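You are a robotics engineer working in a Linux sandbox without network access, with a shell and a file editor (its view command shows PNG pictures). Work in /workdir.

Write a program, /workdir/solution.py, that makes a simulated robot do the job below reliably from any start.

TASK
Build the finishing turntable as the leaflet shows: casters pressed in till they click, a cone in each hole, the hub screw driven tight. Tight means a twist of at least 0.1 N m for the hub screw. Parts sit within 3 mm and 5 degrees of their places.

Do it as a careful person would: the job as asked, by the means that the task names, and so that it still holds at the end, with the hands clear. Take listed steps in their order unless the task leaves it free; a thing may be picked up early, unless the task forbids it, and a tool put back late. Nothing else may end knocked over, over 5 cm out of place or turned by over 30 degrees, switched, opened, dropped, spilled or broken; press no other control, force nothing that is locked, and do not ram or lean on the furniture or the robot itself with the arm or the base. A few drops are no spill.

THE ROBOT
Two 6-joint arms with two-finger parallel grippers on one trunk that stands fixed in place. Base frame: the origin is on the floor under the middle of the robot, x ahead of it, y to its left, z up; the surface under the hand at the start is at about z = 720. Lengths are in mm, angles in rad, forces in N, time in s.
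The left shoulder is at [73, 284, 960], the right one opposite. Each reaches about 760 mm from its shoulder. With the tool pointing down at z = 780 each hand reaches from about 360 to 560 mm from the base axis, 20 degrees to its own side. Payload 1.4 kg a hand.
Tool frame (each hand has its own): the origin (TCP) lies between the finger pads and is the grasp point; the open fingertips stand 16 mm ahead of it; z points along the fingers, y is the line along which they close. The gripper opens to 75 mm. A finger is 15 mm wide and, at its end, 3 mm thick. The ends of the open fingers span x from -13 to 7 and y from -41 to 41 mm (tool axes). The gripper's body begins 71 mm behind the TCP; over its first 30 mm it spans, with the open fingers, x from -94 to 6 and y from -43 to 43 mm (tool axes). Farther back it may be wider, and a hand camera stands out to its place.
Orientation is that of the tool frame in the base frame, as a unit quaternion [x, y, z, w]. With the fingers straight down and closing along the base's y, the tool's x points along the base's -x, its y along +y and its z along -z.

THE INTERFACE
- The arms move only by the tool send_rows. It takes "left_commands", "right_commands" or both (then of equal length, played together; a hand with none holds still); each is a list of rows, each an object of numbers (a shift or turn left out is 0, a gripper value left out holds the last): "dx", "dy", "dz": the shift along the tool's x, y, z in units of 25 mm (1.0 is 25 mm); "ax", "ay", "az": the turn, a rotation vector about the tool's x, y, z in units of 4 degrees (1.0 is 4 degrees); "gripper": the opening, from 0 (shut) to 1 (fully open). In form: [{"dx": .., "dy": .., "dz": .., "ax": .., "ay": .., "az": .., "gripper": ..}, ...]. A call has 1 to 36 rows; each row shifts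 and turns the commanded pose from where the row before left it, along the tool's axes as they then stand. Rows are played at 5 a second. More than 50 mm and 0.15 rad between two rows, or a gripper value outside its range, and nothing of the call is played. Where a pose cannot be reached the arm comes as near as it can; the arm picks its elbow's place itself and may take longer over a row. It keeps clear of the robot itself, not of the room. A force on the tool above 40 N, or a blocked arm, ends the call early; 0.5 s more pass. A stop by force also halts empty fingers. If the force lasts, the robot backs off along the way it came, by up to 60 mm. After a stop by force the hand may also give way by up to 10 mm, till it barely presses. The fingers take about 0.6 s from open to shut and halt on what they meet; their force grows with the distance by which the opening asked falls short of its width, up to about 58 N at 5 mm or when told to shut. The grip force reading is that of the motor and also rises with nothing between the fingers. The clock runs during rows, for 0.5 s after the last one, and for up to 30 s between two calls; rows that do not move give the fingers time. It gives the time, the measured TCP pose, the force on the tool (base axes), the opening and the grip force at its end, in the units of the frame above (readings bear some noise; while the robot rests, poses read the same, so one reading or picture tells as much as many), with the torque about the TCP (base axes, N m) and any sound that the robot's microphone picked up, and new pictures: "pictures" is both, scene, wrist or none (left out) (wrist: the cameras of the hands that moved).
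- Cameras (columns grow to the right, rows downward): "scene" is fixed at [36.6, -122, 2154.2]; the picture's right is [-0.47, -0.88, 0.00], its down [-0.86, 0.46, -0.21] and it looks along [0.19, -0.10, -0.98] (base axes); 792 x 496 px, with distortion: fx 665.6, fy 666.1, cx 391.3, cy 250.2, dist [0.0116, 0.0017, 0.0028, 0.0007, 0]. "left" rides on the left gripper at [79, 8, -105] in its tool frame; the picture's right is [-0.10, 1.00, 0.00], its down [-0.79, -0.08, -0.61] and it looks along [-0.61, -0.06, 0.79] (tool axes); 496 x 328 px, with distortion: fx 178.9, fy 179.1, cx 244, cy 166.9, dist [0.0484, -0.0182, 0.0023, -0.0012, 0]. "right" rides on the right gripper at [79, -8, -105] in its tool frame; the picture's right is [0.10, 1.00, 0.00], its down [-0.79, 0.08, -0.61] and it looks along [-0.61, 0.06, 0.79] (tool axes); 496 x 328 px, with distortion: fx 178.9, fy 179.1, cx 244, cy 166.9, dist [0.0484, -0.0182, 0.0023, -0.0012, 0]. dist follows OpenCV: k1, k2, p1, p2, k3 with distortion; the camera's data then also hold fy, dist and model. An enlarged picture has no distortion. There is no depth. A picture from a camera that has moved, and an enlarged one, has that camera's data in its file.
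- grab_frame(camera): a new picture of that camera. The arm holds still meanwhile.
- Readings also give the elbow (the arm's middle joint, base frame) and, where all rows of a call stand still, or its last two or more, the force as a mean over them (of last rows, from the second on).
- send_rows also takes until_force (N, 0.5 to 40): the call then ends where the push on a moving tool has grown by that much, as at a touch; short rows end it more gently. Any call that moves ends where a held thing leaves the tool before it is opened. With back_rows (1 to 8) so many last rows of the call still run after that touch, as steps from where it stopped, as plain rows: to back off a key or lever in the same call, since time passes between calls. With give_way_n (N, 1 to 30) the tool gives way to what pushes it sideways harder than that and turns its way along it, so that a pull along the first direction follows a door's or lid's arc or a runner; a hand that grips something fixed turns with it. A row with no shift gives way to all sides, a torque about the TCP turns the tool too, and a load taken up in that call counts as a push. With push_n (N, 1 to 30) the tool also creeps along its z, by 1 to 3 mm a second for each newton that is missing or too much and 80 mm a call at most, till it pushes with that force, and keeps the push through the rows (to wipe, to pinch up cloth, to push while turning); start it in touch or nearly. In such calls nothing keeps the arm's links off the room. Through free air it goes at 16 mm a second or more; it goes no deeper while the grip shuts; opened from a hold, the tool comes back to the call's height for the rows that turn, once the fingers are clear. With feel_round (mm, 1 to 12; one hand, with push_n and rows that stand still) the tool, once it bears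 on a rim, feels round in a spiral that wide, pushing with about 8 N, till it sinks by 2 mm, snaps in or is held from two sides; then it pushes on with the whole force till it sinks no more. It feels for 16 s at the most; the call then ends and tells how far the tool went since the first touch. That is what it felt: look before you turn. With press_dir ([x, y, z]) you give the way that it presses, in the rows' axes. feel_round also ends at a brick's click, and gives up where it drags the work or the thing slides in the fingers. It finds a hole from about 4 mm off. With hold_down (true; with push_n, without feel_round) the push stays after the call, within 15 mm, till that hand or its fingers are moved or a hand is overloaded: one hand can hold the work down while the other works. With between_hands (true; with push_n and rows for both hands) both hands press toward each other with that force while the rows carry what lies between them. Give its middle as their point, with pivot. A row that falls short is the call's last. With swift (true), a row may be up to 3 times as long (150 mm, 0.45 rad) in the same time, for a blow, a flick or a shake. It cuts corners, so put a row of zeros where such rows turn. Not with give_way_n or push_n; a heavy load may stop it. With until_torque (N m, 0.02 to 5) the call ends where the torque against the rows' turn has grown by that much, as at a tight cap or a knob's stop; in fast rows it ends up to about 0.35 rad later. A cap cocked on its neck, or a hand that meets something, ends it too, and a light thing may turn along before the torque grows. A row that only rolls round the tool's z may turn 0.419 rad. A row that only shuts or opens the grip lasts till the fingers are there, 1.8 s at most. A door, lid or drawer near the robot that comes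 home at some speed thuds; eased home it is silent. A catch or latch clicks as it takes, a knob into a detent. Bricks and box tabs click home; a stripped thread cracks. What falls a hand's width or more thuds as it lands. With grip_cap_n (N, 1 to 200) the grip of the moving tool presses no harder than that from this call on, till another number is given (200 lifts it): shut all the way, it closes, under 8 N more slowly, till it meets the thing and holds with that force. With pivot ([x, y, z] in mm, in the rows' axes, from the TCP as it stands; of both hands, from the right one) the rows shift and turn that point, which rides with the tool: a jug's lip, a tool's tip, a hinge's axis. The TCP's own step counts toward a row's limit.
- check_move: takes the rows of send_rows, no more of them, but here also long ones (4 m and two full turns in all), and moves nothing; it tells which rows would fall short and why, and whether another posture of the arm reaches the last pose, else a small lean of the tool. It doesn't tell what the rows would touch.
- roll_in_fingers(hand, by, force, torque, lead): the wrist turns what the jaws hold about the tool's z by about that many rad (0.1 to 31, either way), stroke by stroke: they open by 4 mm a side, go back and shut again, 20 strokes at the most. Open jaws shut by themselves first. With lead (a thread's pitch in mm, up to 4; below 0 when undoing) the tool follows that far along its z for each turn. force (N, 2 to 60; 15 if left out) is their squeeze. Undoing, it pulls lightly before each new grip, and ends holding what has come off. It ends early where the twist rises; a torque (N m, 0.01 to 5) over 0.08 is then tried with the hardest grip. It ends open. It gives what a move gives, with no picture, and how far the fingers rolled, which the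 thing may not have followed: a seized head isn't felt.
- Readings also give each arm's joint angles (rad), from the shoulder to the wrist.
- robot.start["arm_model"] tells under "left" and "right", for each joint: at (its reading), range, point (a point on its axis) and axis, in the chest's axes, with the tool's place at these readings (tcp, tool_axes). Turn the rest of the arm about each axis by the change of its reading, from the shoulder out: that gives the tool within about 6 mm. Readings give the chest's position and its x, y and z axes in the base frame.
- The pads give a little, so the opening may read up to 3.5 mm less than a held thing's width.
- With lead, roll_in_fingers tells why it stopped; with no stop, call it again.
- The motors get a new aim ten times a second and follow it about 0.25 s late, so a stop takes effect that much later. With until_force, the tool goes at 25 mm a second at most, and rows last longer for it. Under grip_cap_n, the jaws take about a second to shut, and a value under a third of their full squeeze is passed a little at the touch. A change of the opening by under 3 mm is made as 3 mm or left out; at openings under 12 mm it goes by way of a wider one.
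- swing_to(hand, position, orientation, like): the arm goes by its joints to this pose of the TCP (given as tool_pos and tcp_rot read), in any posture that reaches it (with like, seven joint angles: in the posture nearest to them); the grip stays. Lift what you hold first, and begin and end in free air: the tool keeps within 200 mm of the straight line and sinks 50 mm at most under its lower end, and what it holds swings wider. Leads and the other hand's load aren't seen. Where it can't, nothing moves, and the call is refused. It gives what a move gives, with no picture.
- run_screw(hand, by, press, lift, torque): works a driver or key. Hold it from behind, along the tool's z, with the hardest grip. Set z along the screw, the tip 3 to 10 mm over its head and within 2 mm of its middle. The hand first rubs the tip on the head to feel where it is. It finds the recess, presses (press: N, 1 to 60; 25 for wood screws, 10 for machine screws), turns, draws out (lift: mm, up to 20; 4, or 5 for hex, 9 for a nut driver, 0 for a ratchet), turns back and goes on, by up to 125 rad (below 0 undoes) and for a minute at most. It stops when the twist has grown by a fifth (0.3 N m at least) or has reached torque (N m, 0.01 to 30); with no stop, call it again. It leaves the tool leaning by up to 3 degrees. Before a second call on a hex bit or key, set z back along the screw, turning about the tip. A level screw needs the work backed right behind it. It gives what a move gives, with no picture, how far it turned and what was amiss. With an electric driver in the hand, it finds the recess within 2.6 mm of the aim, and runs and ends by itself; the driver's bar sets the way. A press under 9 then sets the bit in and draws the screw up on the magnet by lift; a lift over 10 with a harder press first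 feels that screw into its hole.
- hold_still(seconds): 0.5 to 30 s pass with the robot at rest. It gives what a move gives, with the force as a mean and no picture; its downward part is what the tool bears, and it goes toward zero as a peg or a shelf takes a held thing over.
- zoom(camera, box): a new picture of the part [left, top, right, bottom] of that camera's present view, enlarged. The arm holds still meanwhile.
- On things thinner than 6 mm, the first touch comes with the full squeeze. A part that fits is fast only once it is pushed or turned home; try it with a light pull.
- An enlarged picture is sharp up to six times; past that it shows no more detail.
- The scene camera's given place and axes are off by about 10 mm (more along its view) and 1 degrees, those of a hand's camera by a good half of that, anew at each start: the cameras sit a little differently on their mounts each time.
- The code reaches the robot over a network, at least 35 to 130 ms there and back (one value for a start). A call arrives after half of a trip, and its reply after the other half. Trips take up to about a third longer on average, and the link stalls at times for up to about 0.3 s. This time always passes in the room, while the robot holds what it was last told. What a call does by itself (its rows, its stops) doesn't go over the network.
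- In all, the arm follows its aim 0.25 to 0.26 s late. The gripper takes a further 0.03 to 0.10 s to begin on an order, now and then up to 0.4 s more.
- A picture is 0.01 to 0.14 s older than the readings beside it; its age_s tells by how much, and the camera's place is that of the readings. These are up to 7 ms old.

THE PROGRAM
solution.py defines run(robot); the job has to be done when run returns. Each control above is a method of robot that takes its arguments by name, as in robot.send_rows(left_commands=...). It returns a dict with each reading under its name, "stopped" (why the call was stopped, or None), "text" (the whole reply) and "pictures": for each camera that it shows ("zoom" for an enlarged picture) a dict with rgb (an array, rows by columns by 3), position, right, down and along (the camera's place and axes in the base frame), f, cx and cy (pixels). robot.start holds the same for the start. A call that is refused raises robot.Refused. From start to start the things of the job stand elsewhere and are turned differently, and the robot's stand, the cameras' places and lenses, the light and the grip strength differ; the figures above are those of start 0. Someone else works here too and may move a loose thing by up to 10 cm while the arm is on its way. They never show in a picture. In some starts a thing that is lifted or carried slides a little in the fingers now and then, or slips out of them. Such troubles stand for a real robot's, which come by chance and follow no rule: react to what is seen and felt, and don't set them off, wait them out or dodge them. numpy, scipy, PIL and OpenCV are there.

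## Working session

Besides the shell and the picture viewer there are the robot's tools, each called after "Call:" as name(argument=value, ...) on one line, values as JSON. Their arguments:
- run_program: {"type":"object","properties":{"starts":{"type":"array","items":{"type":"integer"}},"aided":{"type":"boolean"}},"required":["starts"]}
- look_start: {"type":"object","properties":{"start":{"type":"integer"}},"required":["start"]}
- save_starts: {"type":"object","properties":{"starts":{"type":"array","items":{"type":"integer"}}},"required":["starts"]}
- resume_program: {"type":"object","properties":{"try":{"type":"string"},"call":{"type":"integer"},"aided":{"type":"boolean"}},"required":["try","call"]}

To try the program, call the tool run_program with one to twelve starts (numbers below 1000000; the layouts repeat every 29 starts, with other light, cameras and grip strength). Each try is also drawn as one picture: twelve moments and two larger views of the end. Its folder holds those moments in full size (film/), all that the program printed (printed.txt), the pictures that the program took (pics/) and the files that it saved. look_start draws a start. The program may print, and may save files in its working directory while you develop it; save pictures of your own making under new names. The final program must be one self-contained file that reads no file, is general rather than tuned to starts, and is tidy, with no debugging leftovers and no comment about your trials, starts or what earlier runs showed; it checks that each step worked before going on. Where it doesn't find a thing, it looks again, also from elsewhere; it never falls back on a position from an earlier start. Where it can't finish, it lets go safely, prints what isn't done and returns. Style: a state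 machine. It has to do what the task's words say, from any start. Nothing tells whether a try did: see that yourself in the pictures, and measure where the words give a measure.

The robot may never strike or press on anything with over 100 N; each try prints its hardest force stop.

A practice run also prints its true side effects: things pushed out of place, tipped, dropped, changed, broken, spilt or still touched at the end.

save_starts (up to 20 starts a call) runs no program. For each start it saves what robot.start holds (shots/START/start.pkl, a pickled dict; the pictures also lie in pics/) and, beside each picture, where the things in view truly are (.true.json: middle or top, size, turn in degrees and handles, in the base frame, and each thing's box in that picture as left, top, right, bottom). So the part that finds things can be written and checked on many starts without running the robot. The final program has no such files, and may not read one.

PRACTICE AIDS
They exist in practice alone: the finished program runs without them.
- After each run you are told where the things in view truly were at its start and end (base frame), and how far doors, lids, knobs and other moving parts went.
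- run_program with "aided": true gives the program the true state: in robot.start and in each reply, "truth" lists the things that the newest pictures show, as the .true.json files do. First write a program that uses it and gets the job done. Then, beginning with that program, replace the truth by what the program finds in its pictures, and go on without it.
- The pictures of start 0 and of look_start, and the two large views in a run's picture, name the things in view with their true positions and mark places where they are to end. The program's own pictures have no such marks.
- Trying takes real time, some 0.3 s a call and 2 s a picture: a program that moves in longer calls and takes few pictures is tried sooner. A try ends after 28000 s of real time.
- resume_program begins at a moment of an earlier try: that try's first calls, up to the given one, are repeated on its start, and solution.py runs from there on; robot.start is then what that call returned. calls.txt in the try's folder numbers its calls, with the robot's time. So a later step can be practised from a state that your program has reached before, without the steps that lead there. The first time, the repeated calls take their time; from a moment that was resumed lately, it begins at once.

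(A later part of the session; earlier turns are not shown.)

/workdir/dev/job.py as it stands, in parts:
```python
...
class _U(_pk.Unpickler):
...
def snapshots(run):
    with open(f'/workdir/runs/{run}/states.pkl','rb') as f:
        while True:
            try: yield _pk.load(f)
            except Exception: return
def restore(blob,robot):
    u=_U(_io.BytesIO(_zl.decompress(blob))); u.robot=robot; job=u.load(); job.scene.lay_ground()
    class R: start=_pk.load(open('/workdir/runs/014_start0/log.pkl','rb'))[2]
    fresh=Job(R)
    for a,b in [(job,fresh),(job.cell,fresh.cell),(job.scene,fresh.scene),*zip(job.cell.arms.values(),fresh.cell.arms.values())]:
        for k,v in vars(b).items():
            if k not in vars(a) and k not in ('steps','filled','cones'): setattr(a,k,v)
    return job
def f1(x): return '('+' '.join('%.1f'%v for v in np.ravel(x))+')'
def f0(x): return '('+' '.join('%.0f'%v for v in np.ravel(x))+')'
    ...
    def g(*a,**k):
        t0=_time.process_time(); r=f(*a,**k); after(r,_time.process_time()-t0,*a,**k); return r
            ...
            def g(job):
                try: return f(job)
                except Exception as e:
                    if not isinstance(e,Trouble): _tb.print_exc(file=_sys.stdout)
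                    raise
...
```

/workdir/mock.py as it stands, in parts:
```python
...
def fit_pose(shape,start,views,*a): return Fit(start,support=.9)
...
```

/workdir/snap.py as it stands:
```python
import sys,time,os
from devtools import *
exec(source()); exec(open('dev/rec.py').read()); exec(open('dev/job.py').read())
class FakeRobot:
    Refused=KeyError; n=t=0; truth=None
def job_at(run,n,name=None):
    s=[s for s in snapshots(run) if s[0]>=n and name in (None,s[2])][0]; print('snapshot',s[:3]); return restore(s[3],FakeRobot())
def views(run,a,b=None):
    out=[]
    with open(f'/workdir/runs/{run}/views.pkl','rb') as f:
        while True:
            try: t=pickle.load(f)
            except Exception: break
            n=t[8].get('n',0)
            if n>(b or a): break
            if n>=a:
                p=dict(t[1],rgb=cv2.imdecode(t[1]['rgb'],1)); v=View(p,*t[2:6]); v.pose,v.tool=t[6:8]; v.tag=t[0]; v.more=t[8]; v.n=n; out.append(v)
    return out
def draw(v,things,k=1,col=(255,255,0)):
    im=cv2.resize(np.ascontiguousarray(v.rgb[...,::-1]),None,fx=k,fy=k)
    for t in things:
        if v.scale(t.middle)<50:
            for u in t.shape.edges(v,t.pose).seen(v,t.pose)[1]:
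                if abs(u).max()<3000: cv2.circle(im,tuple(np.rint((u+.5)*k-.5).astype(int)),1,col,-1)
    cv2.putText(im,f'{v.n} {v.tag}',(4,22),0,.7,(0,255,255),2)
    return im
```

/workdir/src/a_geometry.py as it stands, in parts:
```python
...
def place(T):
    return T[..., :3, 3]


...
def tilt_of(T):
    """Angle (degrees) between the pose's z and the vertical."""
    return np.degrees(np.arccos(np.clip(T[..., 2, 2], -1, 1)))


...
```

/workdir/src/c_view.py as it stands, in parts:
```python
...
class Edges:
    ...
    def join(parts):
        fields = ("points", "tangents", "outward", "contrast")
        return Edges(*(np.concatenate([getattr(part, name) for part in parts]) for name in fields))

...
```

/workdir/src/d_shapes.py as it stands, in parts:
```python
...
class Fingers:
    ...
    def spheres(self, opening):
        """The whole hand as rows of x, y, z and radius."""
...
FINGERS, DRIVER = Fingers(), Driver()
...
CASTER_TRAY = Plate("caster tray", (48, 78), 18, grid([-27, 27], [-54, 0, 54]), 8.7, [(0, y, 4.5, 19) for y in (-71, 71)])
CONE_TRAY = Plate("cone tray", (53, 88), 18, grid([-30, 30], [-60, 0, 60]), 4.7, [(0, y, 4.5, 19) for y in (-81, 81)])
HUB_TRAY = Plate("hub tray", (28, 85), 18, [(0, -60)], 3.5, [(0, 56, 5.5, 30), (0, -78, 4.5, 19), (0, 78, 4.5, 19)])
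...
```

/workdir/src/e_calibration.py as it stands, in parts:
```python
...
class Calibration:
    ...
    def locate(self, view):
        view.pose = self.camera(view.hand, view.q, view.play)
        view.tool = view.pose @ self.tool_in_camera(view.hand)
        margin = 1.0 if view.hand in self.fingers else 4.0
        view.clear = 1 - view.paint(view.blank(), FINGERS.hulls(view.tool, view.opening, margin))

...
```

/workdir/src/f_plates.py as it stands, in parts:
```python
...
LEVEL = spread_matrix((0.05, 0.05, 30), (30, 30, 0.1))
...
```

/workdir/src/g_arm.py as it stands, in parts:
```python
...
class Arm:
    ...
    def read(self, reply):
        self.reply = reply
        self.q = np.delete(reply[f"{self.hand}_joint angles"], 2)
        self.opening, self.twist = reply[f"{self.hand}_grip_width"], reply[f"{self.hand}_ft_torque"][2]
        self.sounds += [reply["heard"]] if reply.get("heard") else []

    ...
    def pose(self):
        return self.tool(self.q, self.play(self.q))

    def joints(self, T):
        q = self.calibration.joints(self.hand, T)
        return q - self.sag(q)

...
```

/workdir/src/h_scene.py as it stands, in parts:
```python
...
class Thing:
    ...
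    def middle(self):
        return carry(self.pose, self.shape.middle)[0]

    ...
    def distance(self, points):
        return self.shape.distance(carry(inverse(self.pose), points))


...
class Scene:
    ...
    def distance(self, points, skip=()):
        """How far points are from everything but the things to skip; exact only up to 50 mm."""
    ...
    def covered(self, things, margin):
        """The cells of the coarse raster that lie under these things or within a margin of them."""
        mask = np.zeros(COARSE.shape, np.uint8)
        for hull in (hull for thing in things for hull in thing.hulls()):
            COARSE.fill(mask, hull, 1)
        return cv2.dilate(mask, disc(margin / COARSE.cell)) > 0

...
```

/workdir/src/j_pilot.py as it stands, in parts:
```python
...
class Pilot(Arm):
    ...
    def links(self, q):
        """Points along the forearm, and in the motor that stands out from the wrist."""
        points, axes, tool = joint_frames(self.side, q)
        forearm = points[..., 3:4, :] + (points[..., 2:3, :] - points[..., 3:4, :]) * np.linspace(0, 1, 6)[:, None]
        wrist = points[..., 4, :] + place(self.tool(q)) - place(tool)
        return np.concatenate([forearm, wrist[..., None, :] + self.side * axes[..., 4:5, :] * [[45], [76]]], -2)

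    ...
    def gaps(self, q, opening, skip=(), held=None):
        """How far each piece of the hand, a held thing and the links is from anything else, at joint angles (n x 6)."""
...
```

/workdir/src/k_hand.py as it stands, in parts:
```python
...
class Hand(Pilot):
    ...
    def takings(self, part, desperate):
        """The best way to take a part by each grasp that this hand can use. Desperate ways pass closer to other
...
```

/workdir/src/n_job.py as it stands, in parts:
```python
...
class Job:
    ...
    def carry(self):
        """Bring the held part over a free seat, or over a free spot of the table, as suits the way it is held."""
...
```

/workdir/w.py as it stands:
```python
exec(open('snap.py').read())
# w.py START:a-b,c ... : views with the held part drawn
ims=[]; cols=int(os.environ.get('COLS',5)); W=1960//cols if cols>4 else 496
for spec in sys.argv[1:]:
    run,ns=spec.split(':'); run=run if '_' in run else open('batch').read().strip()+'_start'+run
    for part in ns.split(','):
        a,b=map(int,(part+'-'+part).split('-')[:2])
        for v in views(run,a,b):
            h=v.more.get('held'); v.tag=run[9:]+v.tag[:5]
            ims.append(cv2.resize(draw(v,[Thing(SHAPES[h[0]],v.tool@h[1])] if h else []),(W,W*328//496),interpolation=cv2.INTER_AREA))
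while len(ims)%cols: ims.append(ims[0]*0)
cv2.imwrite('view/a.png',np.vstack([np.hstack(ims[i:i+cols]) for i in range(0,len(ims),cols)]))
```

View /workdir/view/a.png

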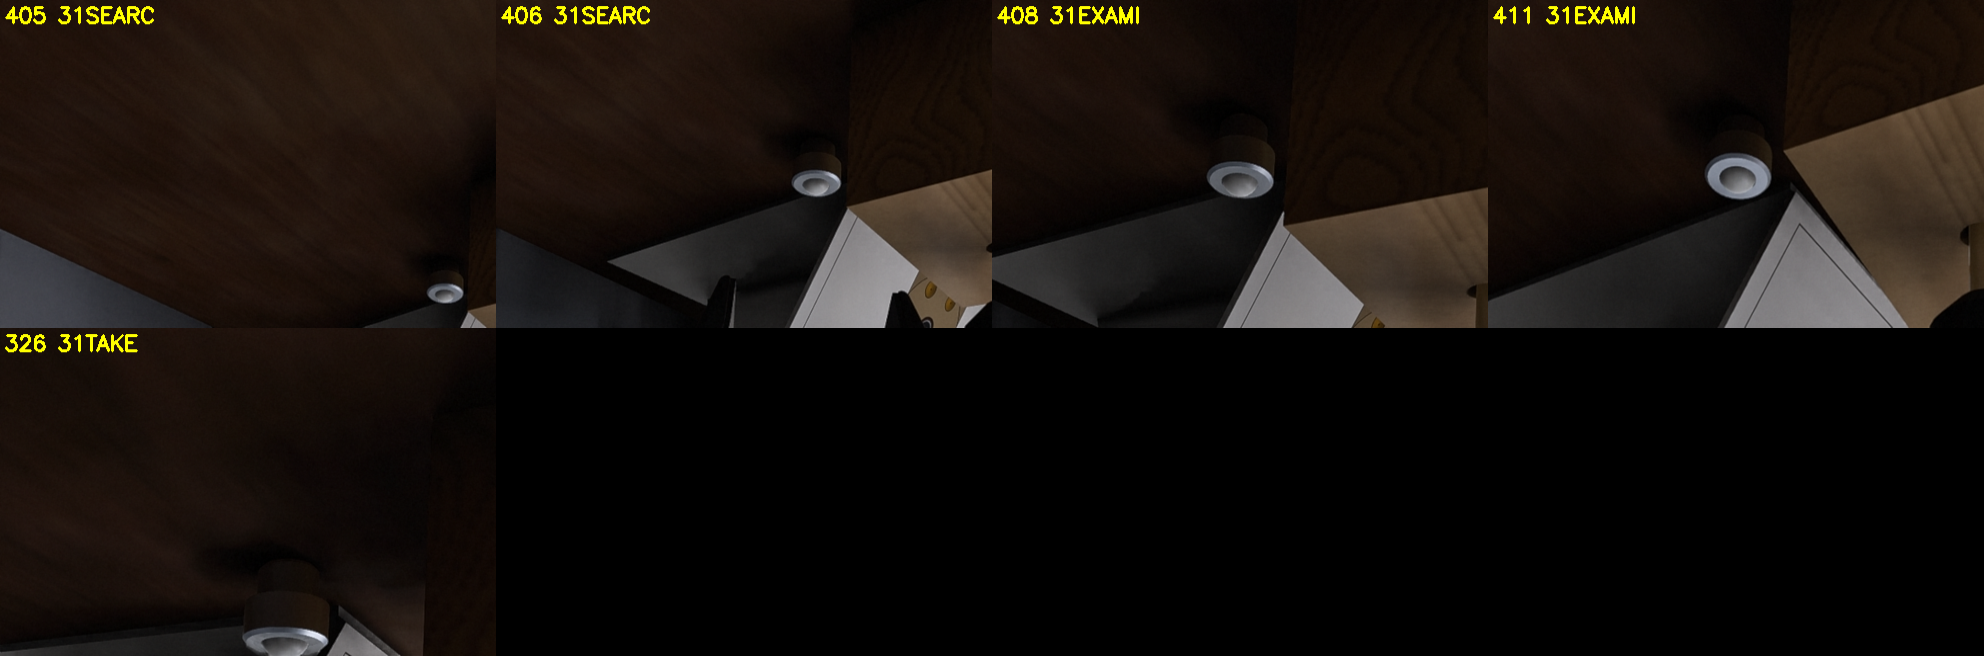

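```bash
cd /workdir; cat > t74.py <<'E'
exec(open('snap.py').read())
job=job_at(sys.argv[1],int(sys.argv[2]),'PLAN'); sc=job.scene; part=job.part
print(f0(part.middle),tilt_of(part.pose))
for s,t in sc.fixtures.items(): print(s.name,f0(place(t.pose)),'%.0f'%np.degrees(np.arctan2(t.pose[1,0],t.pose[0,0])),'%.0f'%t.distance(part.middle[None])[0])
for arm in job.cell.arms.values():
    arm.HOPELESS=1e4
    tk=arm.takings(part,True)
    for k in np.argsort(tk.costs)[:3]:
        T=tk.poses[k]; q=arm.joints(T[None]); g=arm.gaps(q,tk.openings[k],[part])[0]; S=np.r_[carry(T,FINGERS.spheres(tk.openings[k])[:,:3]),arm.links(q)[0]]
        print(arm.hand,'%.0f'%tk.costs[k],'slant %.0f'%(180-tilt_of(T)),'yaw %.0f'%np.degrees(np.arctan2(T[1,2],T[0,2])),'gap %.1f #%d'%(g.min(),g.argmin()),f0(S[g.argmin()]),f1(q*10),tk.openings[k])
im=np.clip((sc.clutter-720)*2,0,255).astype(np.uint8); im=cv2.cvtColor(im,cv2.COLOR_GRAY2BGR); im[sc.covered(sc.fixtures.values(),0)]=(0,160,255); im[sc.covered([part],0)]=(0,0,255)
cv2.imwrite('view/a.png',cv2.resize(im[::-1,::-1],None,fx=3,fy=3,interpolation=0))
E
python t74.py 035_start31 411; ls runs/035_start31/film | tail -4
```

```text
snapshot (411, 682.2, 'PLAN')
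(680 -101 734) 0.07032974478690275
base (451 67 721) -90 165
platter (499 360 720) 163 403
cone tray (473 -156 720) -180 155
caster tray (307 -156 720) 0 325
driver block (598 -105 720) 0 47
driver (597 -105 726) 2 69
hub tray (280 295 720) 0 484
left 615 slant 62 yaw -39 gap -42.3 #86 (605 -83 759) (5.8 15.4 5.7 -1.3 14.7 -5.1) 46.6
right 176 slant 53 yaw 57 gap -10.2 #87 (628 -123 795) (1.4 15.1 4.9 4.1 9.0 -0.4) 46.6
right 181 slant 58 yaw 54 gap -11.6 #106 (623 -129 836) (1.3 14.0 7.7 1.3 8.9 0.2) 53.6
right 185 slant 45 yaw 33 gap -12.4 #111 (620 -93 830) (2.1 13.6 7.5 2.9 12.9 3.6) 53.6
08_449s.png
09_556s.png
10_761s.png
11_813s.png
```

View /workdir/view/a.png

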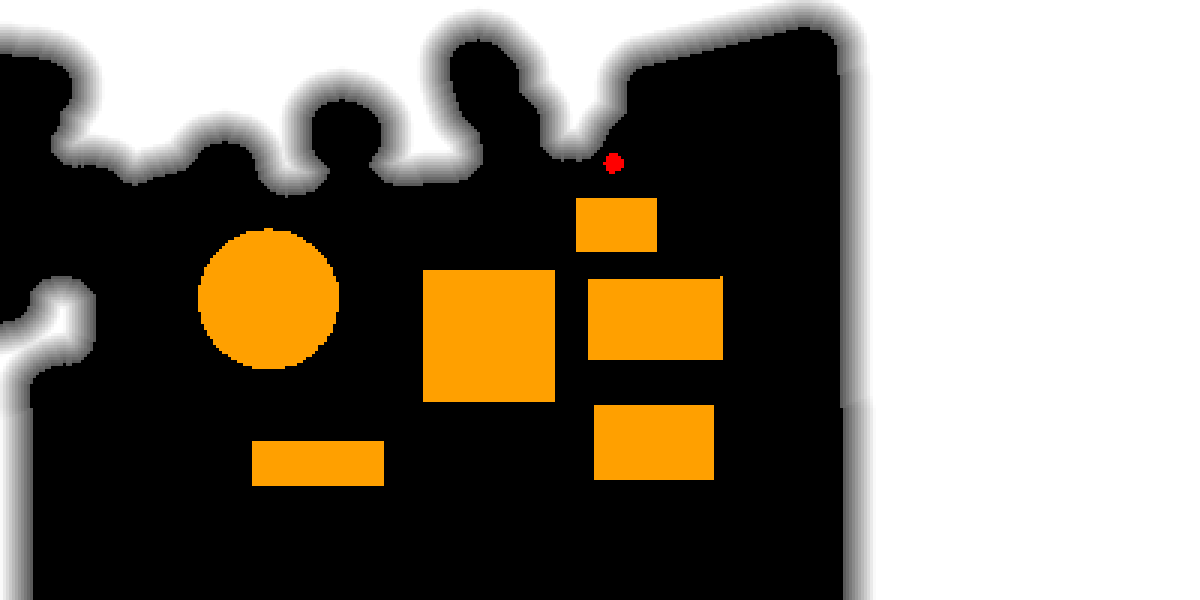

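View /workdir/runs/035_start31/film.png

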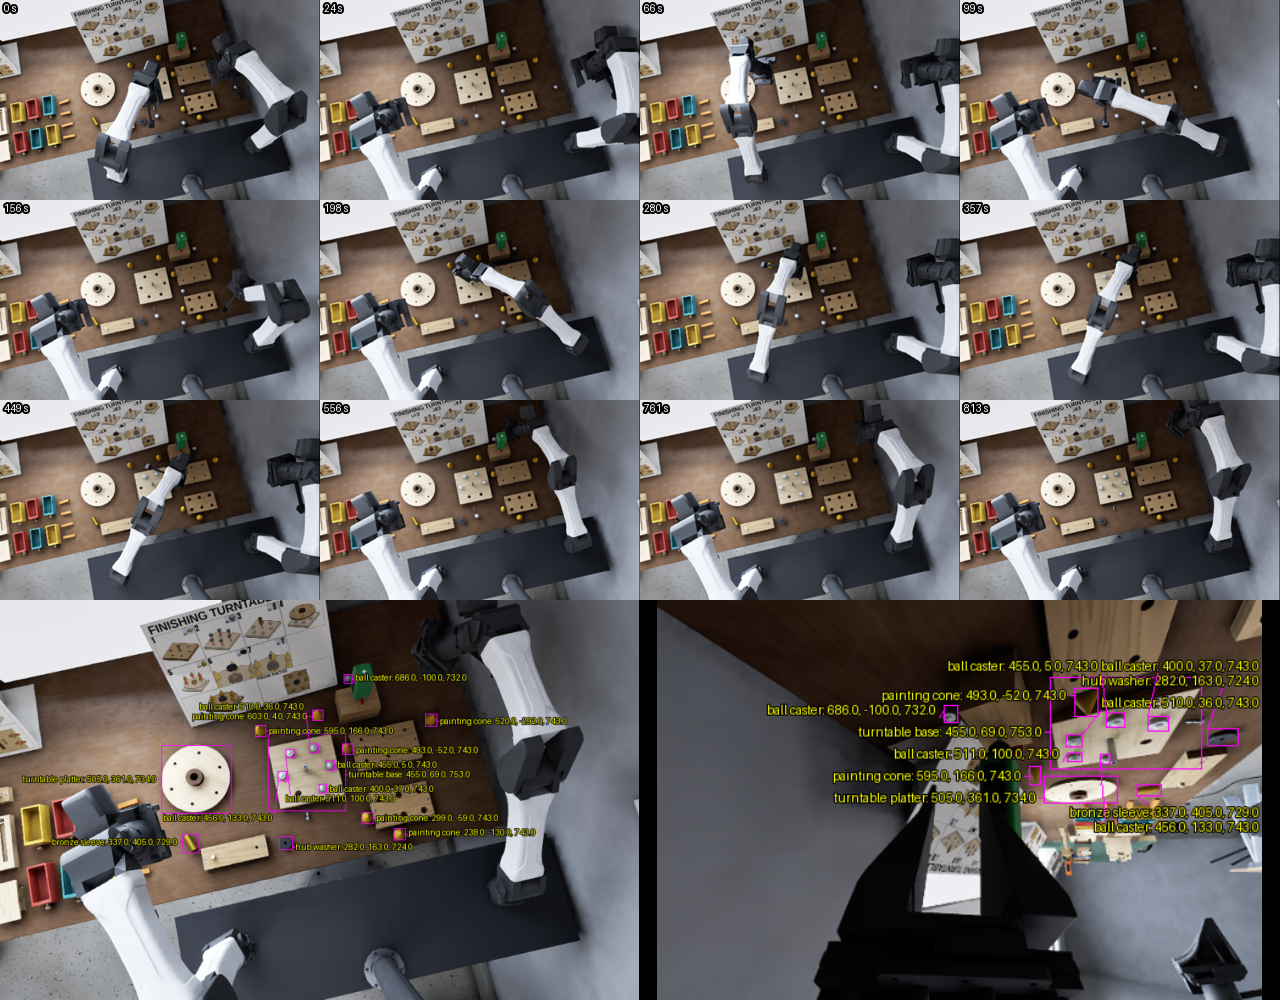

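```bash
cd /workdir; awk '/^#/{n=substr($1,2)+0} n>=1275 && n<=1345' runs/035_start48/out.txt | cut -c1-150 | head -50; COLS=5 python w.py 48:1278-1330
```

```text
#1277 1797s cpu194 CHOOSE cone 3
#1277 1797s cpu194 SEARCH cone 3
    found 0s cone(437 -377 733)t123 a0.89 T(431 -378 730)t115; screw(578 -286 724)t81 a1.35 
#1284 1804s cpu195 CHOOSE cone 3
#1284 1804s cpu195 EXAMINE cone 3
    found 0s cone(442 -379 752)t0 a0.36 T(431 -378 730)t115
#1288 1813s cpu195 PLAN cone 3
    plan 0s right cost 1.5 seat(544 -228 759) t0 slant 10/10 open 42.0
#1288 1813s cpu196 TAKE cone 3
    reloc (0.1 7.6 -1.9)
    reloc None
TAKE: the cone isn't under the hand
#1293 1828s cpu197 RECOVER cone 3
#1299 1836s cpu197 CHOOSE cone 3
#1299 1836s cpu197 EXAMINE cone 3
    found 0s cone(438 -377 734)t115 a0.92 T(431 -378 730)t115
#1304 1848s cpu197 PLAN cone 3
    plan 1s right cost 22.5 TABLE(423 -32 723) t41 slant 50/29 open 42.0
#1304 1848s cpu199 TAKE cone 3
    reloc (-0.9 -0.2 -3.2)
    reloc None
TAKE: the cone isn't under the hand
#1308 1858s cpu199 RECOVER cone 3
#1314 1866s cpu199 CHOOSE cone 3
#1314 1866s cpu199 EXAMINE cone 3
    found 0s cone(443 -377 751)t0 a0.45 T(431 -378 730)t115
#1318 1878s cpu200 PLAN cone 3
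    plan 0s right cost 2.0 seat(544 -228 759) t0 slant 0/0 open 42.0
#1318 1878s cpu201 TAKE cone 3
    reloc None
TAKE: the cone isn't under the hand
#1320 1886s cpu202 RECOVER cone 3
#1325 1892s cpu202 CHOOSE cone 3
#1325 1892s cpu202 EXAMINE cone 3
    found 0s cone(437 -378 742)t115 a0.39 T(431 -378 730)t115
#1330 1902s cpu203 PLAN cone 3
    plan 1s right cost 24.1 TABLE(423 -32 723) t41 slant 45/29 open 42.0
#1330 1902s cpu204 TAKE cone 3
    reloc None
TAKE: the cone isn't under the hand
#1333 1911s cpu204 RECOVER cone 3
#1338 1917s cpu204 CHOOSE cone 3
#1338 1917s cpu204 EXAMINE cone 3
    found 0s cone(439 -377 753)t14 a0.47 T(431 -378 730)t115
#1342 1928s cpu205 PLAN cone 3
    plan 0s right cost 1.4 seat(544 -228 759) t0 slant 9/5 open 42.0
#1342 1928s cpu206 TAKE cone 3
    reloc None
TAKE: the cone isn't under the hand
#1344 1936s cpu206 RECOVER cone 3
```

View /workdir/view/a.png

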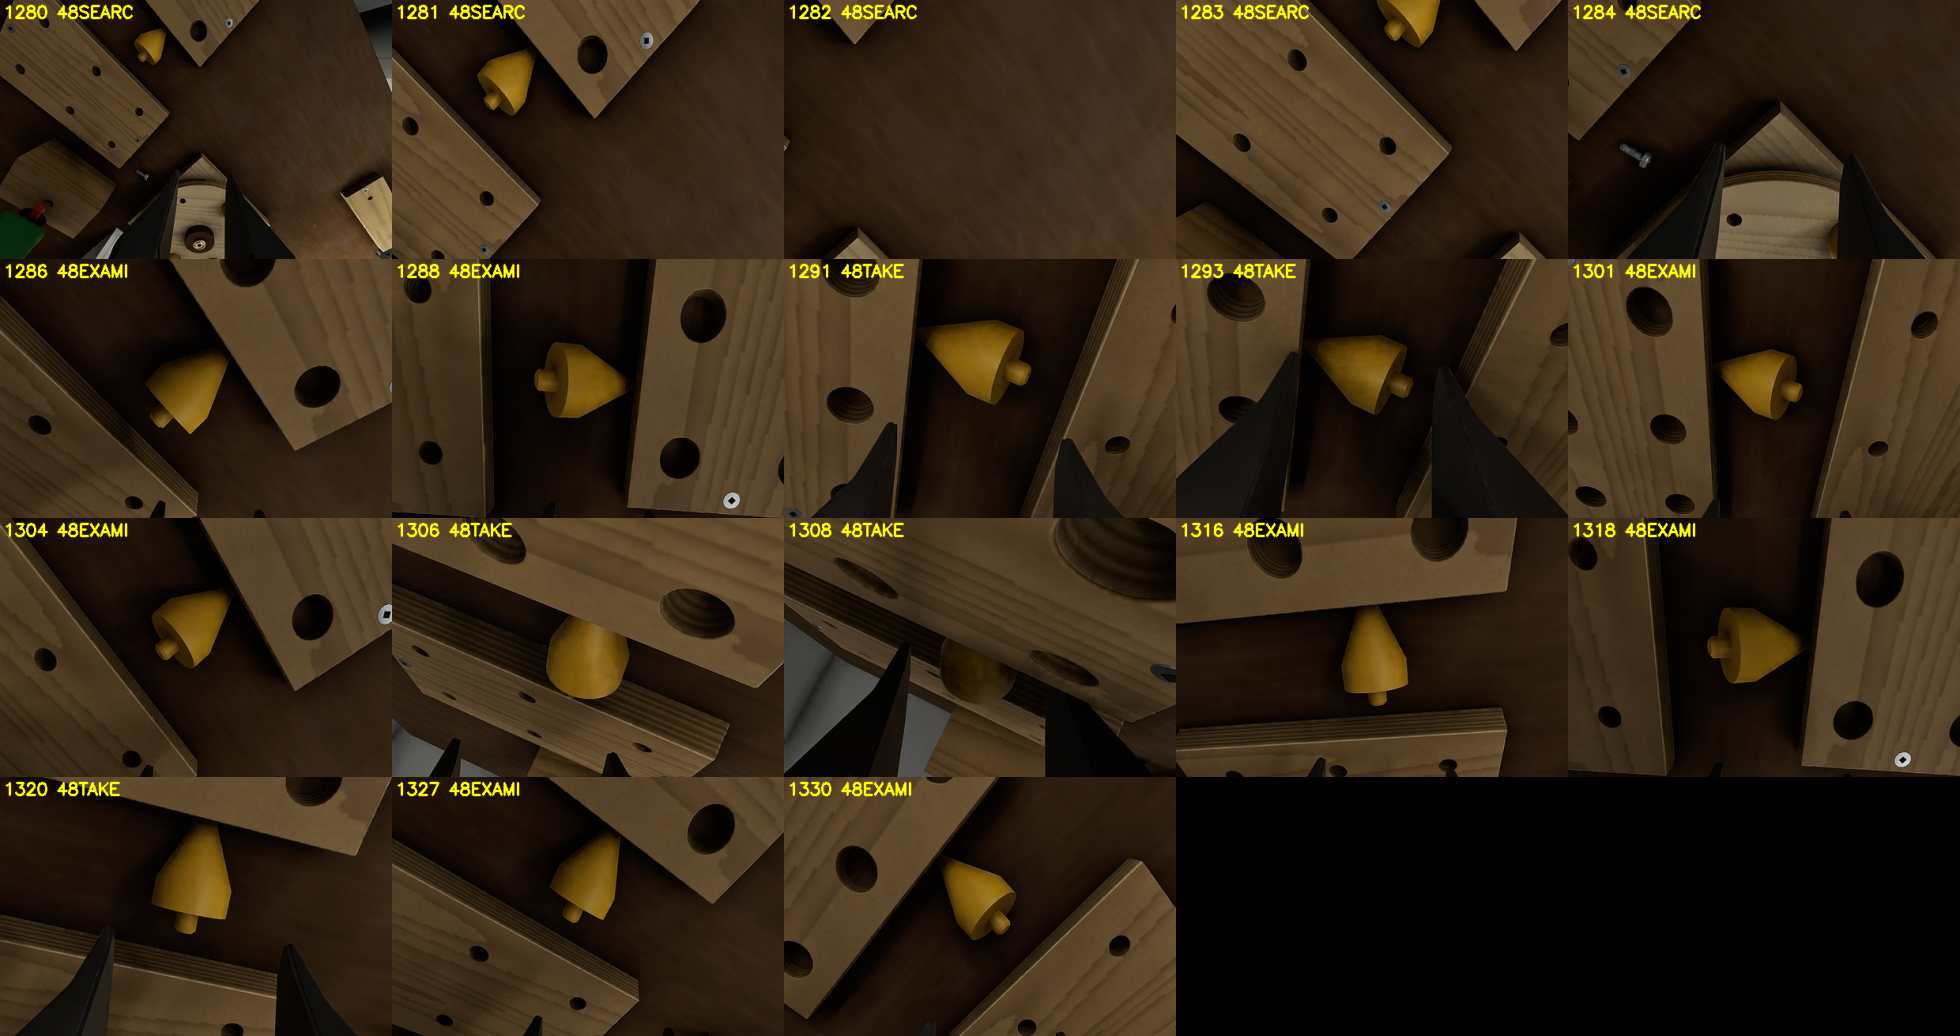

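```bash
cd /workdir; cat > t75.py <<'E'
exec(open('snap.py').read())
ims=[]
for spec in sys.argv[1:]:
    run,ns=spec.split(':'); run=run if '_' in run else open('batch').read().strip()+'_start'+run; S=list(snapshots(run))
    for part in ns.split(','):
        a,b=map(int,(part+'-'+part).split('-')[:2])
        for v in views(run,a,b):
            nx=[s for s in S if s[0]>=v.n][:1]; job=restore([s for s in S if s[0]<v.n][-1][3],FakeRobot()); sc=job.scene
            im=draw(v,[t for t in sc.fixtures.values() if isinstance(t.shape,Plate)],1,(0,0,255)); v.rgb=im[...,::-1]
            if v.tag=='EXAMINE' and nx: job=restore(nx[0][3],FakeRobot())
            ims.append(cv2.resize(draw(v,[job.part]),(490,324),interpolation=cv2.INTER_AREA))
while len(ims)%4: ims.append(ims[0]*0)
cv2.imwrite('view/a.png',np.vstack([np.hstack(ims[i:i+4]) for i in range(0,len(ims),4)]))
E
python t75.py 48:1286-1308; awk '/^#/{n=substr($1,2)+0} n>=480 && n<=1277' runs/035_start48/out.txt | grep "found\|^#.*\(EXAM\|SEAR\)\|plan\|^[A-Z]" | cut -c1-130 | uniq | head -70
```

```text
#486 689s cpu136 EXAMINE caster 11
    found 0s caster(632 -561 734)t0 a1.04 T(626 -561 732)t0
    plan 0s right cost 7.0 seat(519 -195 731) t0 slant 40/40 open 36.0
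    plan 0s right cost 17.4 seat(519 -195 731) t0 slant 40/40 open 20.5
#532 763s cpu139 EXAMINE sleeve 10
    found 0s sleeve(366 -96 743)t0 a1.45 T(359 -97 743)t0
    plan 0s right cost 1.9 seat(575 -164 742) t0 slant 20/20 open 34.0
    plan 0s right cost 1.0 seat(575 -164 742) t0 slant 20/21 open 18.7
#610 868s cpu144 EXAMINE platter 9
    plan 0s right cost 6.8 seat(575 -163 755) t0 slant 40/40 open 58.0
    plan 0s right cost 3.7 seat(575 -163 755) t0 slant 39/41 open 44.4
#651 950s cpu146 EXAMINE cone 8
    found 0s cone(321 -547 744)t0 a1.17 T(315 -546 743)t0
    plan 0s right cost 5.3 seat(644 -161 759) t0 slant 35/35 open 42.0
    plan 0s right cost 2.8 seat(644 -161 759) t0 slant 35/35 open 26.4
#684 1001s cpu149 EXAMINE cone 7
    found 0s cone(698 -461 746)t0 a1.10 T(692 -460 743)t0
    plan 0s right cost 13.0 seat(607 -102 759) t0 slant 45/45 open 42.0
    plan 0s right cost 5.9 seat(607 -102 759) t0 slant 46/45 open 26.4
INSERT: the cone didn't go into its seat
    plan 0s right cost 3.5 seat(607 -102 759) t0 slant 39/37 open 26.4
INSERT: the cone didn't go into its seat
    plan 0s right cost 6.5 seat(608 -103 759) t0 slant 43/45 open 26.4
#895 1252s cpu159 EXAMINE cone 6
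    found 0s 
#901 1267s cpu160 SEARCH cone 6
    found 2s cone(504 -627 732)t115 a1.09 T(499 -626 730)t115; cone(429 -486 755)t25 a0.53 T(425 -475 743)t0
#908 1271s cpu162 EXAMINE cone 6
    found 0s cone(341 -261 744)t0 a1.15 T(335 -261 743)t0
    plan 0s right cost 2.8 seat(612 -221 760) t0 slant 25/25 open 42.0
    plan 0s right cost 1.6 seat(612 -221 760) t0 slant 26/26 open 26.4
#938 1316s cpu164 EXAMINE cone 5
    found 0s cone(506 -628 733)t115 a0.80 T(499 -626 730)t115
    plan 0s None
    plan 1s right cost 37.1 TABLE(494 134 740) t115 slant 44/34 open 59.6
#962 1368s cpu168 EXAMINE cone 5
    found 0s cone(521 30 740)t38 a1.08 T(515 31 740)t36
    plan 0s left cost 9.9 seat(504 -166 759) t0 slant 17/45 open 42.0
    plan 0s left cost 23.7 seat(504 -166 759) t0 slant 17/43 open 26.4
#1026 1462s cpu171 EXAMINE cone 4
    found 0s 
#1033 1481s cpu172 EXAMINE cone 4
    found 0s cone(428 -473 752)t19 a0.51 T(425 -475 743)t0
    plan 0s right cost 2.6 seat(537 -107 759) t0 slant 10/10 open 42.0
    plan 0s right cost 1.4 seat(537 -107 759) t0 slant 10/10 open 26.6
INSERT: the cone didn't go into its seat
    plan 0s right cost 1.5 seat(535 -107 760) t0 slant 9/10 open 26.6
INSERT: the cone didn't go into its seat
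#1198 1693s cpu181 EXAMINE cone 4
    found 0s cone(443 -14 743)t38 a1.03 T(437 -15 740)t36
    plan 0s right cost 2.8 seat(543 -228 758) t0 slant 23/15 open 42.0
    plan 0s right cost 0.5 seat(534 -107 758) t0 slant 24/14 open 26.6
#1238 1757s cpu184 SEARCH cone 3
    found 1s 
#1245 1765s cpu185 SEARCH cone 3
    found 0s 
#1251 1771s cpu186 SEARCH cone 3
    found 2s washer(244 -487 724)t0 a0.40 T(358 159 724)t0; screw(257 -509 724)t81 a0.79 
#1257 1776s cpu188 SEARCH cone 3
    found 4s 
#1263 1781s cpu193 SEARCH cone 3
    found 0s 
#1270 1792s cpu193 SEARCH cone 3
    found 0s 
#1277 1797s cpu194 SEARCH cone 3
    found 0s cone(437 -377 733)t123 a0.89 T(431 -378 730)t115; screw(578 -286 724)t81 a1.35 
```

View /workdir/view/a.png

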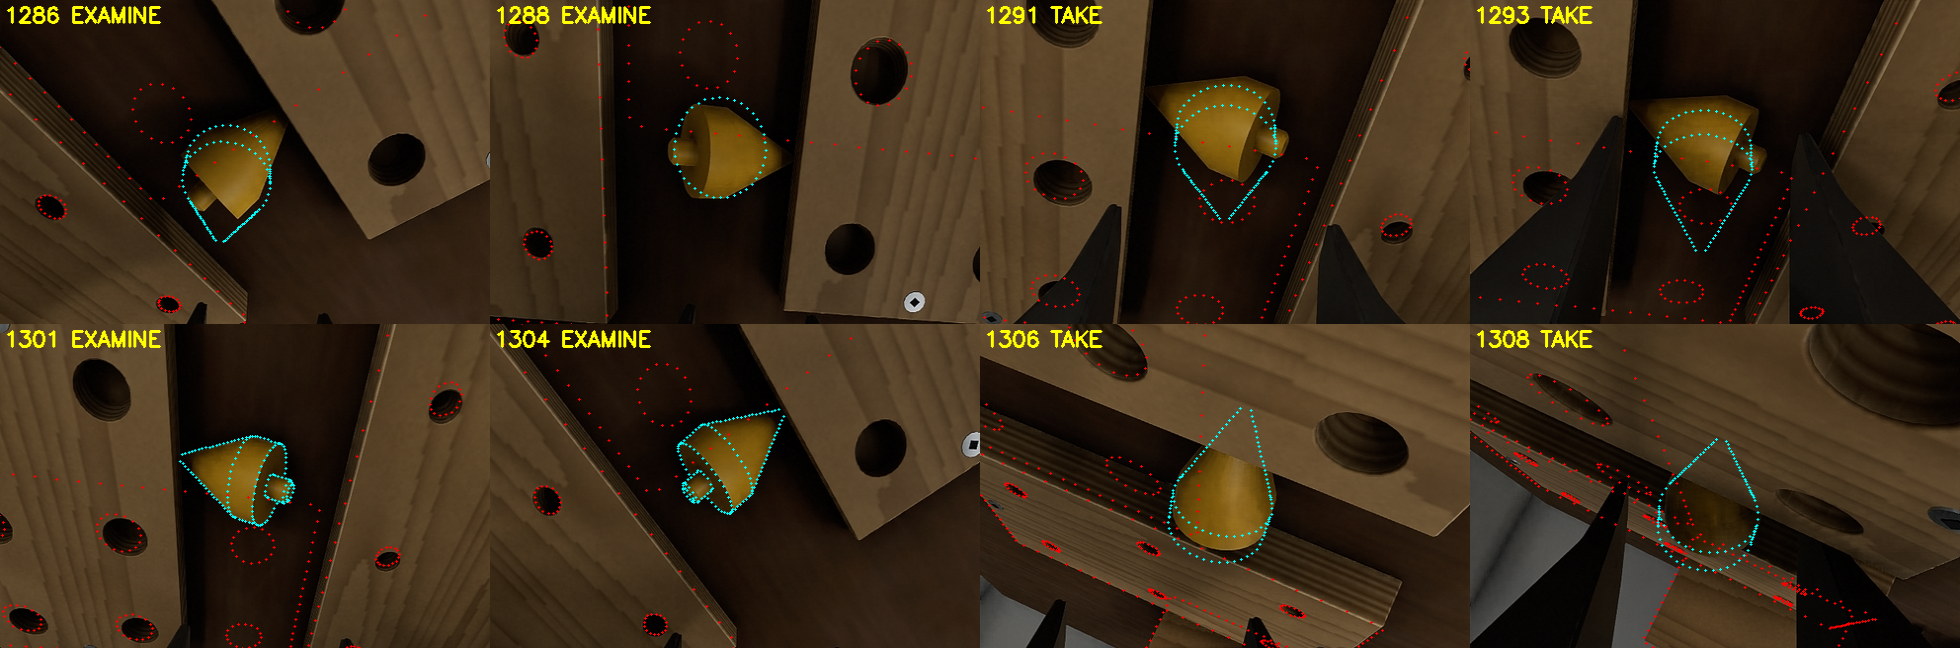

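```bash
cd /workdir; cat src/e_calibration.py | sed -n '1,125p'
```

```text
# ---------------------------------------------------------------- calibration of the arms

def gravity_torques(points, axes, tool):
    """Torque (N m) of the links' weight about each joint."""
    hand = points[..., 4, :] + 70 * tool[..., :3, 2]
    middles = [(points[..., k, :] + points[..., k + 1, :]) / 2 for k in (1, 2, 3)] + [points[..., 4, :], hand]
    torques = np.zeros(points.shape[:-1])
    for last, (middle, mass) in enumerate(zip(middles, (1.47, 0.98, 0.47, 0.4, 0.6)), 2):
        moment = np.cross(middle[..., None, :] - points[..., :last, :], [0, 0, -9.81e-3 * mass])
        torques[..., :last] += (moment * axes[..., :last, :]).sum(-1)
    return torques


class Calibration:
    """Where the hands and their cameras truly are, learnt from pictures of the wooden plates.

    Per arm: joint offsets, sag under gravity, gear play, the stand's tilt and shift, and the
    camera's turn and shift on its mount. Each resting place of a plate is solved for as well."""

    MEAN = np.r_[np.zeros(6), 0, .0007, .001, .01, .015, 0, -.003, -.002, -.0005, -.001, -.001, -.001,
                 0, -.01, 0, np.zeros(9)]
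    SPREAD = np.r_[.012, .012, .012, .06, .03, .05, 1e-6, .001, .002, .007, .012, 1e-6, np.full(6, .0008),
                   .007, .006, 1e-6, 12, 6, 8, np.full(3, .008), np.full(3, 8.0)]
    SIZE = len(MEAN)
    JOINT_NOISE = 0.0007

    def __init__(self, mounts):
        self.nominal = mounts
        self.values = {hand: self.MEAN.copy() for hand in SIDES}
        self.fingers = {}
        self.spots, self.sightings, self.latest = [], [], {}

    def mount(self, hand):
        return nudged(self.nominal[hand], self.values[hand][24:])

    def tool_in_camera(self, hand):
        T = inverse(self.mount(hand))
        return placed(T, self.fingers.get(hand, place(T)))

    def find_fingers(self, hand, views):
        """Measure where the fingers are in front of their camera; tells whether their edges were found."""
        views = [view.alone() for view in views]
        start = inverse(self.mount(hand))
        across = np.arange(-14, 14.1, 1.4)
        offsets = grid(across, across, [0.0]) + np.arange(-28, 28.1, 4)[:, None, None] * unit(place(start))
        poses = shift(*offsets.reshape(-1, 3).T) @ start
        scores = sum(edge_score(FINGERS.edges(view, start), poses, view, 1.2) for view in views)
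        fit = fit_pose(FINGERS, poses[scores.argmax()], views, spread_matrix(0.3, 8), (2.0, 1.2, 0.8, 0.5), start)
        if fit.support > 0.55:
            self.fingers[hand] = place(fit.pose)
        return fit.support > 0.55

    def frames(self, hand, q, play):
        value, side = self.values[hand], SIDES[hand]
        torques = gravity_torques(*joint_frames(side, q))
        points, axes, flange = joint_frames(side, q + value[:6] + value[6:12] * torques + value[12:18] * play)
        stand = nudged(shift(*shoulder(side)), value[18:24]) @ shift(*-shoulder(side))
        return carry(stand, points), axes @ stand[:3, :3].T, stand @ flange, torques

    def camera(self, hand, q, play):
        return self.frames(hand, q, play)[2] @ self.mount(hand)

    def tool(self, hand, q, play=0.0):
        return self.camera(hand, q, play) @ self.tool_in_camera(hand)

    def joints(self, hand, T, rounds=4):
        """The joint readings at which the tool truly has the pose(s) T."""
        side = SIDES[hand]
        q = joints_for(side, T)
        for _ in range(rounds):
            q = joints_for(side, T @ inverse(self.tool(hand, q)) @ forward(side, q))
        return q

    def slack(self, hand):
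        """How much farther the joints must be read to have moved, owing to their play."""
        return -self.values[hand][12:18]

    def locate(self, view):
        view.pose = self.camera(view.hand, view.q, view.play)
        view.tool = view.pose @ self.tool_in_camera(view.hand)
        margin = 1.0 if view.hand in self.fingers else 4.0
        view.clear = 1 - view.paint(view.blank(), FINGERS.hulls(view.tool, view.opening, margin))

    def add(self, view, plate, fit):
        """Note a sighting of a plate that lies on the table."""
        if plate not in self.latest:
            self.latest[plate] = len(self.spots)
            self.spots.append(fit.pose)
        spot = self.spots[self.latest[plate]]
        pose, frame = plate.turned_like(fit.pose, spot), np.kron(np.eye(2), view.pose[:3, :3])
        if length(step_between(spot, pose)[:3]) < 0.8:
            self.sightings.append([view.hand, view.q, view.play, self.latest[plate], inverse(view.pose) @ pose,
                                   frame.T @ fit.information @ frame])

    def split_moved(self):
        """Give a plate a new resting place if its sightings jump at some time; tells whether one did."""
        for plate, spot in self.latest.items():
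            own = [s for s in self.sightings if s[3] == spot]
            poses = np.array([self.camera(*s[:3]) @ s[4] for s in own])
            jumps = length(np.diff(place(poses), axis=0))
            if len(own) > 1 and jumps.max() > 14:
                self.latest[plate] = len(self.spots)
                self.spots.append(poses[-1])
                for sighting in own[jumps.argmax() + 1:]:
                    sighting[3] = self.latest[plate]
                return True
        return False

    def _arm_equations(self, hand, start):
        sightings = [s for s in self.sightings if s[0] == hand]
        if not sightings:
            return
        plays = np.array([s[2] for s in sightings])
        frames = zip(*self.frames(hand, np.array([s[1] for s in sightings]), plays))
        mount = self.mount(hand)
        for (_, _, play, spot, seen, information), (points, axes, flange, torques) in zip(sightings, frames):
            camera = flange @ mount
            implied = camera @ seen

            def turning(about, through):
                return np.c_[about, np.cross(about, place(implied) - through)].T

            def moving(along):
                return np.r_[np.zeros((3, 3)), along]
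```

```bash
cd /workdir; cat > t76.py <<'E'
exec(open('snap.py').read())
import glob
for d in sorted(glob.glob(sys.argv[1])):
    run=d[5:]
    job=restore(next(snapshots(run))[3],FakeRobot()); cal=job.cell.calibration
    V=[v for v in views(run,0,70) if v.tag=='SURVEY']
    for v in V: cal.locate(v)
    out=[]
    for s in (CASTER_TRAY,CONE_TRAY,HUB_TRAY):
        t=job.scene.fixtures.get(s)
        if t is None: out.append('none'); continue
        fit=fit_pose(s,t.pose,V,LEVEL,(2.0,1.2))
        out.append('%s %.2f %s h%.0f'%('H' if s in cal.latest else 'O',fit.support,f0(place(t.pose)[:2]),np.degrees(np.arctan2(t.pose[1,0],t.pose[0,0]))))
    print(run,' | '.join(out))
E
python t76.py 'runs/03[35]_*'
```

```text
033_start1 H 0.76 (358 -303) h0 | H 0.77 (523 -302) h-180 | O 0.53 (330 147) h0
033_start14 H 0.22 (325 -172) h90 | H 0.72 (465 -199) h0 | O 0.51 (270 250) h1
033_start16 H 0.49 (308 -156) h180 | H 0.71 (475 -156) h180 | O 0.54 (286 294) h180
033_start18 H 0.61 (355 -309) h-1 | H 0.65 (521 -311) h-1 | O 0.58 (334 142) h179
033_start20 H 0.82 (316 -203) h-180 | H 0.77 (481 -203) h-180 | O 0.66 (290 246) h-180
033_start23 H 0.77 (306 -355) h-180 | H 0.72 (471 -354) h0 | O 0.49 (279 97) h0
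033_start24 H 0.54 (303 -249) h-180 | H 0.83 (469 -247) h0 | O 0.62 (273 203) h1
033_start26 H 0.78 (317 -159) h180 | H 0.68 (483 -159) h-0 | O 0.62 (294 291) h180
033_start27 H 0.59 (308 -253) h-180 | H 0.66 (475 -254) h0 | O 0.54 (282 197) h0
033_start28 H 0.56 (303 -304) h-0 | H 0.67 (469 -304) h180 | O 0.61 (278 147) h-0
033_start4 H 0.49 (355 -355) h180 | H 0.81 (522 -354) h180 | O 0.51 (334 97) h-0
033_start5 H 0.69 (311 -153) h-180 | H 0.80 (477 -152) h0 | O 0.48 (283 298) h1
035_start29 H 0.91 (309 -460) h179 | H 0.56 (474 -461) h-1 | O 0.52 (289 -10) h-1
035_start31 H 0.71 (307 -156) h0 | H 0.76 (473 -156) h-180 | O 0.66 (280 295) h0
035_start35 H 0.53 (307 -355) h180 | H 0.84 (472 -355) h180 | O 0.58 (283 95) h-0
035_start36 H 0.70 (393 -355) h0 | H 0.77 (558 -354) h0 | O 0.46 (367 96) h0
035_start38 H 0.81 (412 -355) h180 | H 0.77 (576 -356) h180 | O 0.63 (388 95) h-0
035_start39 H 0.69 (353 -306) h-0 | H 0.74 (518 -306) h-0 | O 0.50 (330 145) h-0
035_start40 H 0.65 (303 -152) h0 | H 0.74 (469 -151) h0 | O 0.65 (276 299) h0
035_start42 H 0.69 (326 -154) h-180 | H 0.72 (492 -153) h0 | O 0.60 (298 296) h0
035_start48 H 0.27 (393 -431) h-90 | H 0.80 (533 -404) h180 | O 0.49 (343 46) h0
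035_start50 H 0.64 (356 -304) h-180 | H 0.31 (550 -333) h90 | O 0.55 (330 147) h0
035_start51 H 0.77 (307 -158) h-1 | H 0.77 (472 -160) h179 | O 0.42 (286 293) h0
035_start54 H 0.77 (314 -452) h0 | H 0.78 (479 -452) h-180 | O 0.68 (288 -3) h0
```

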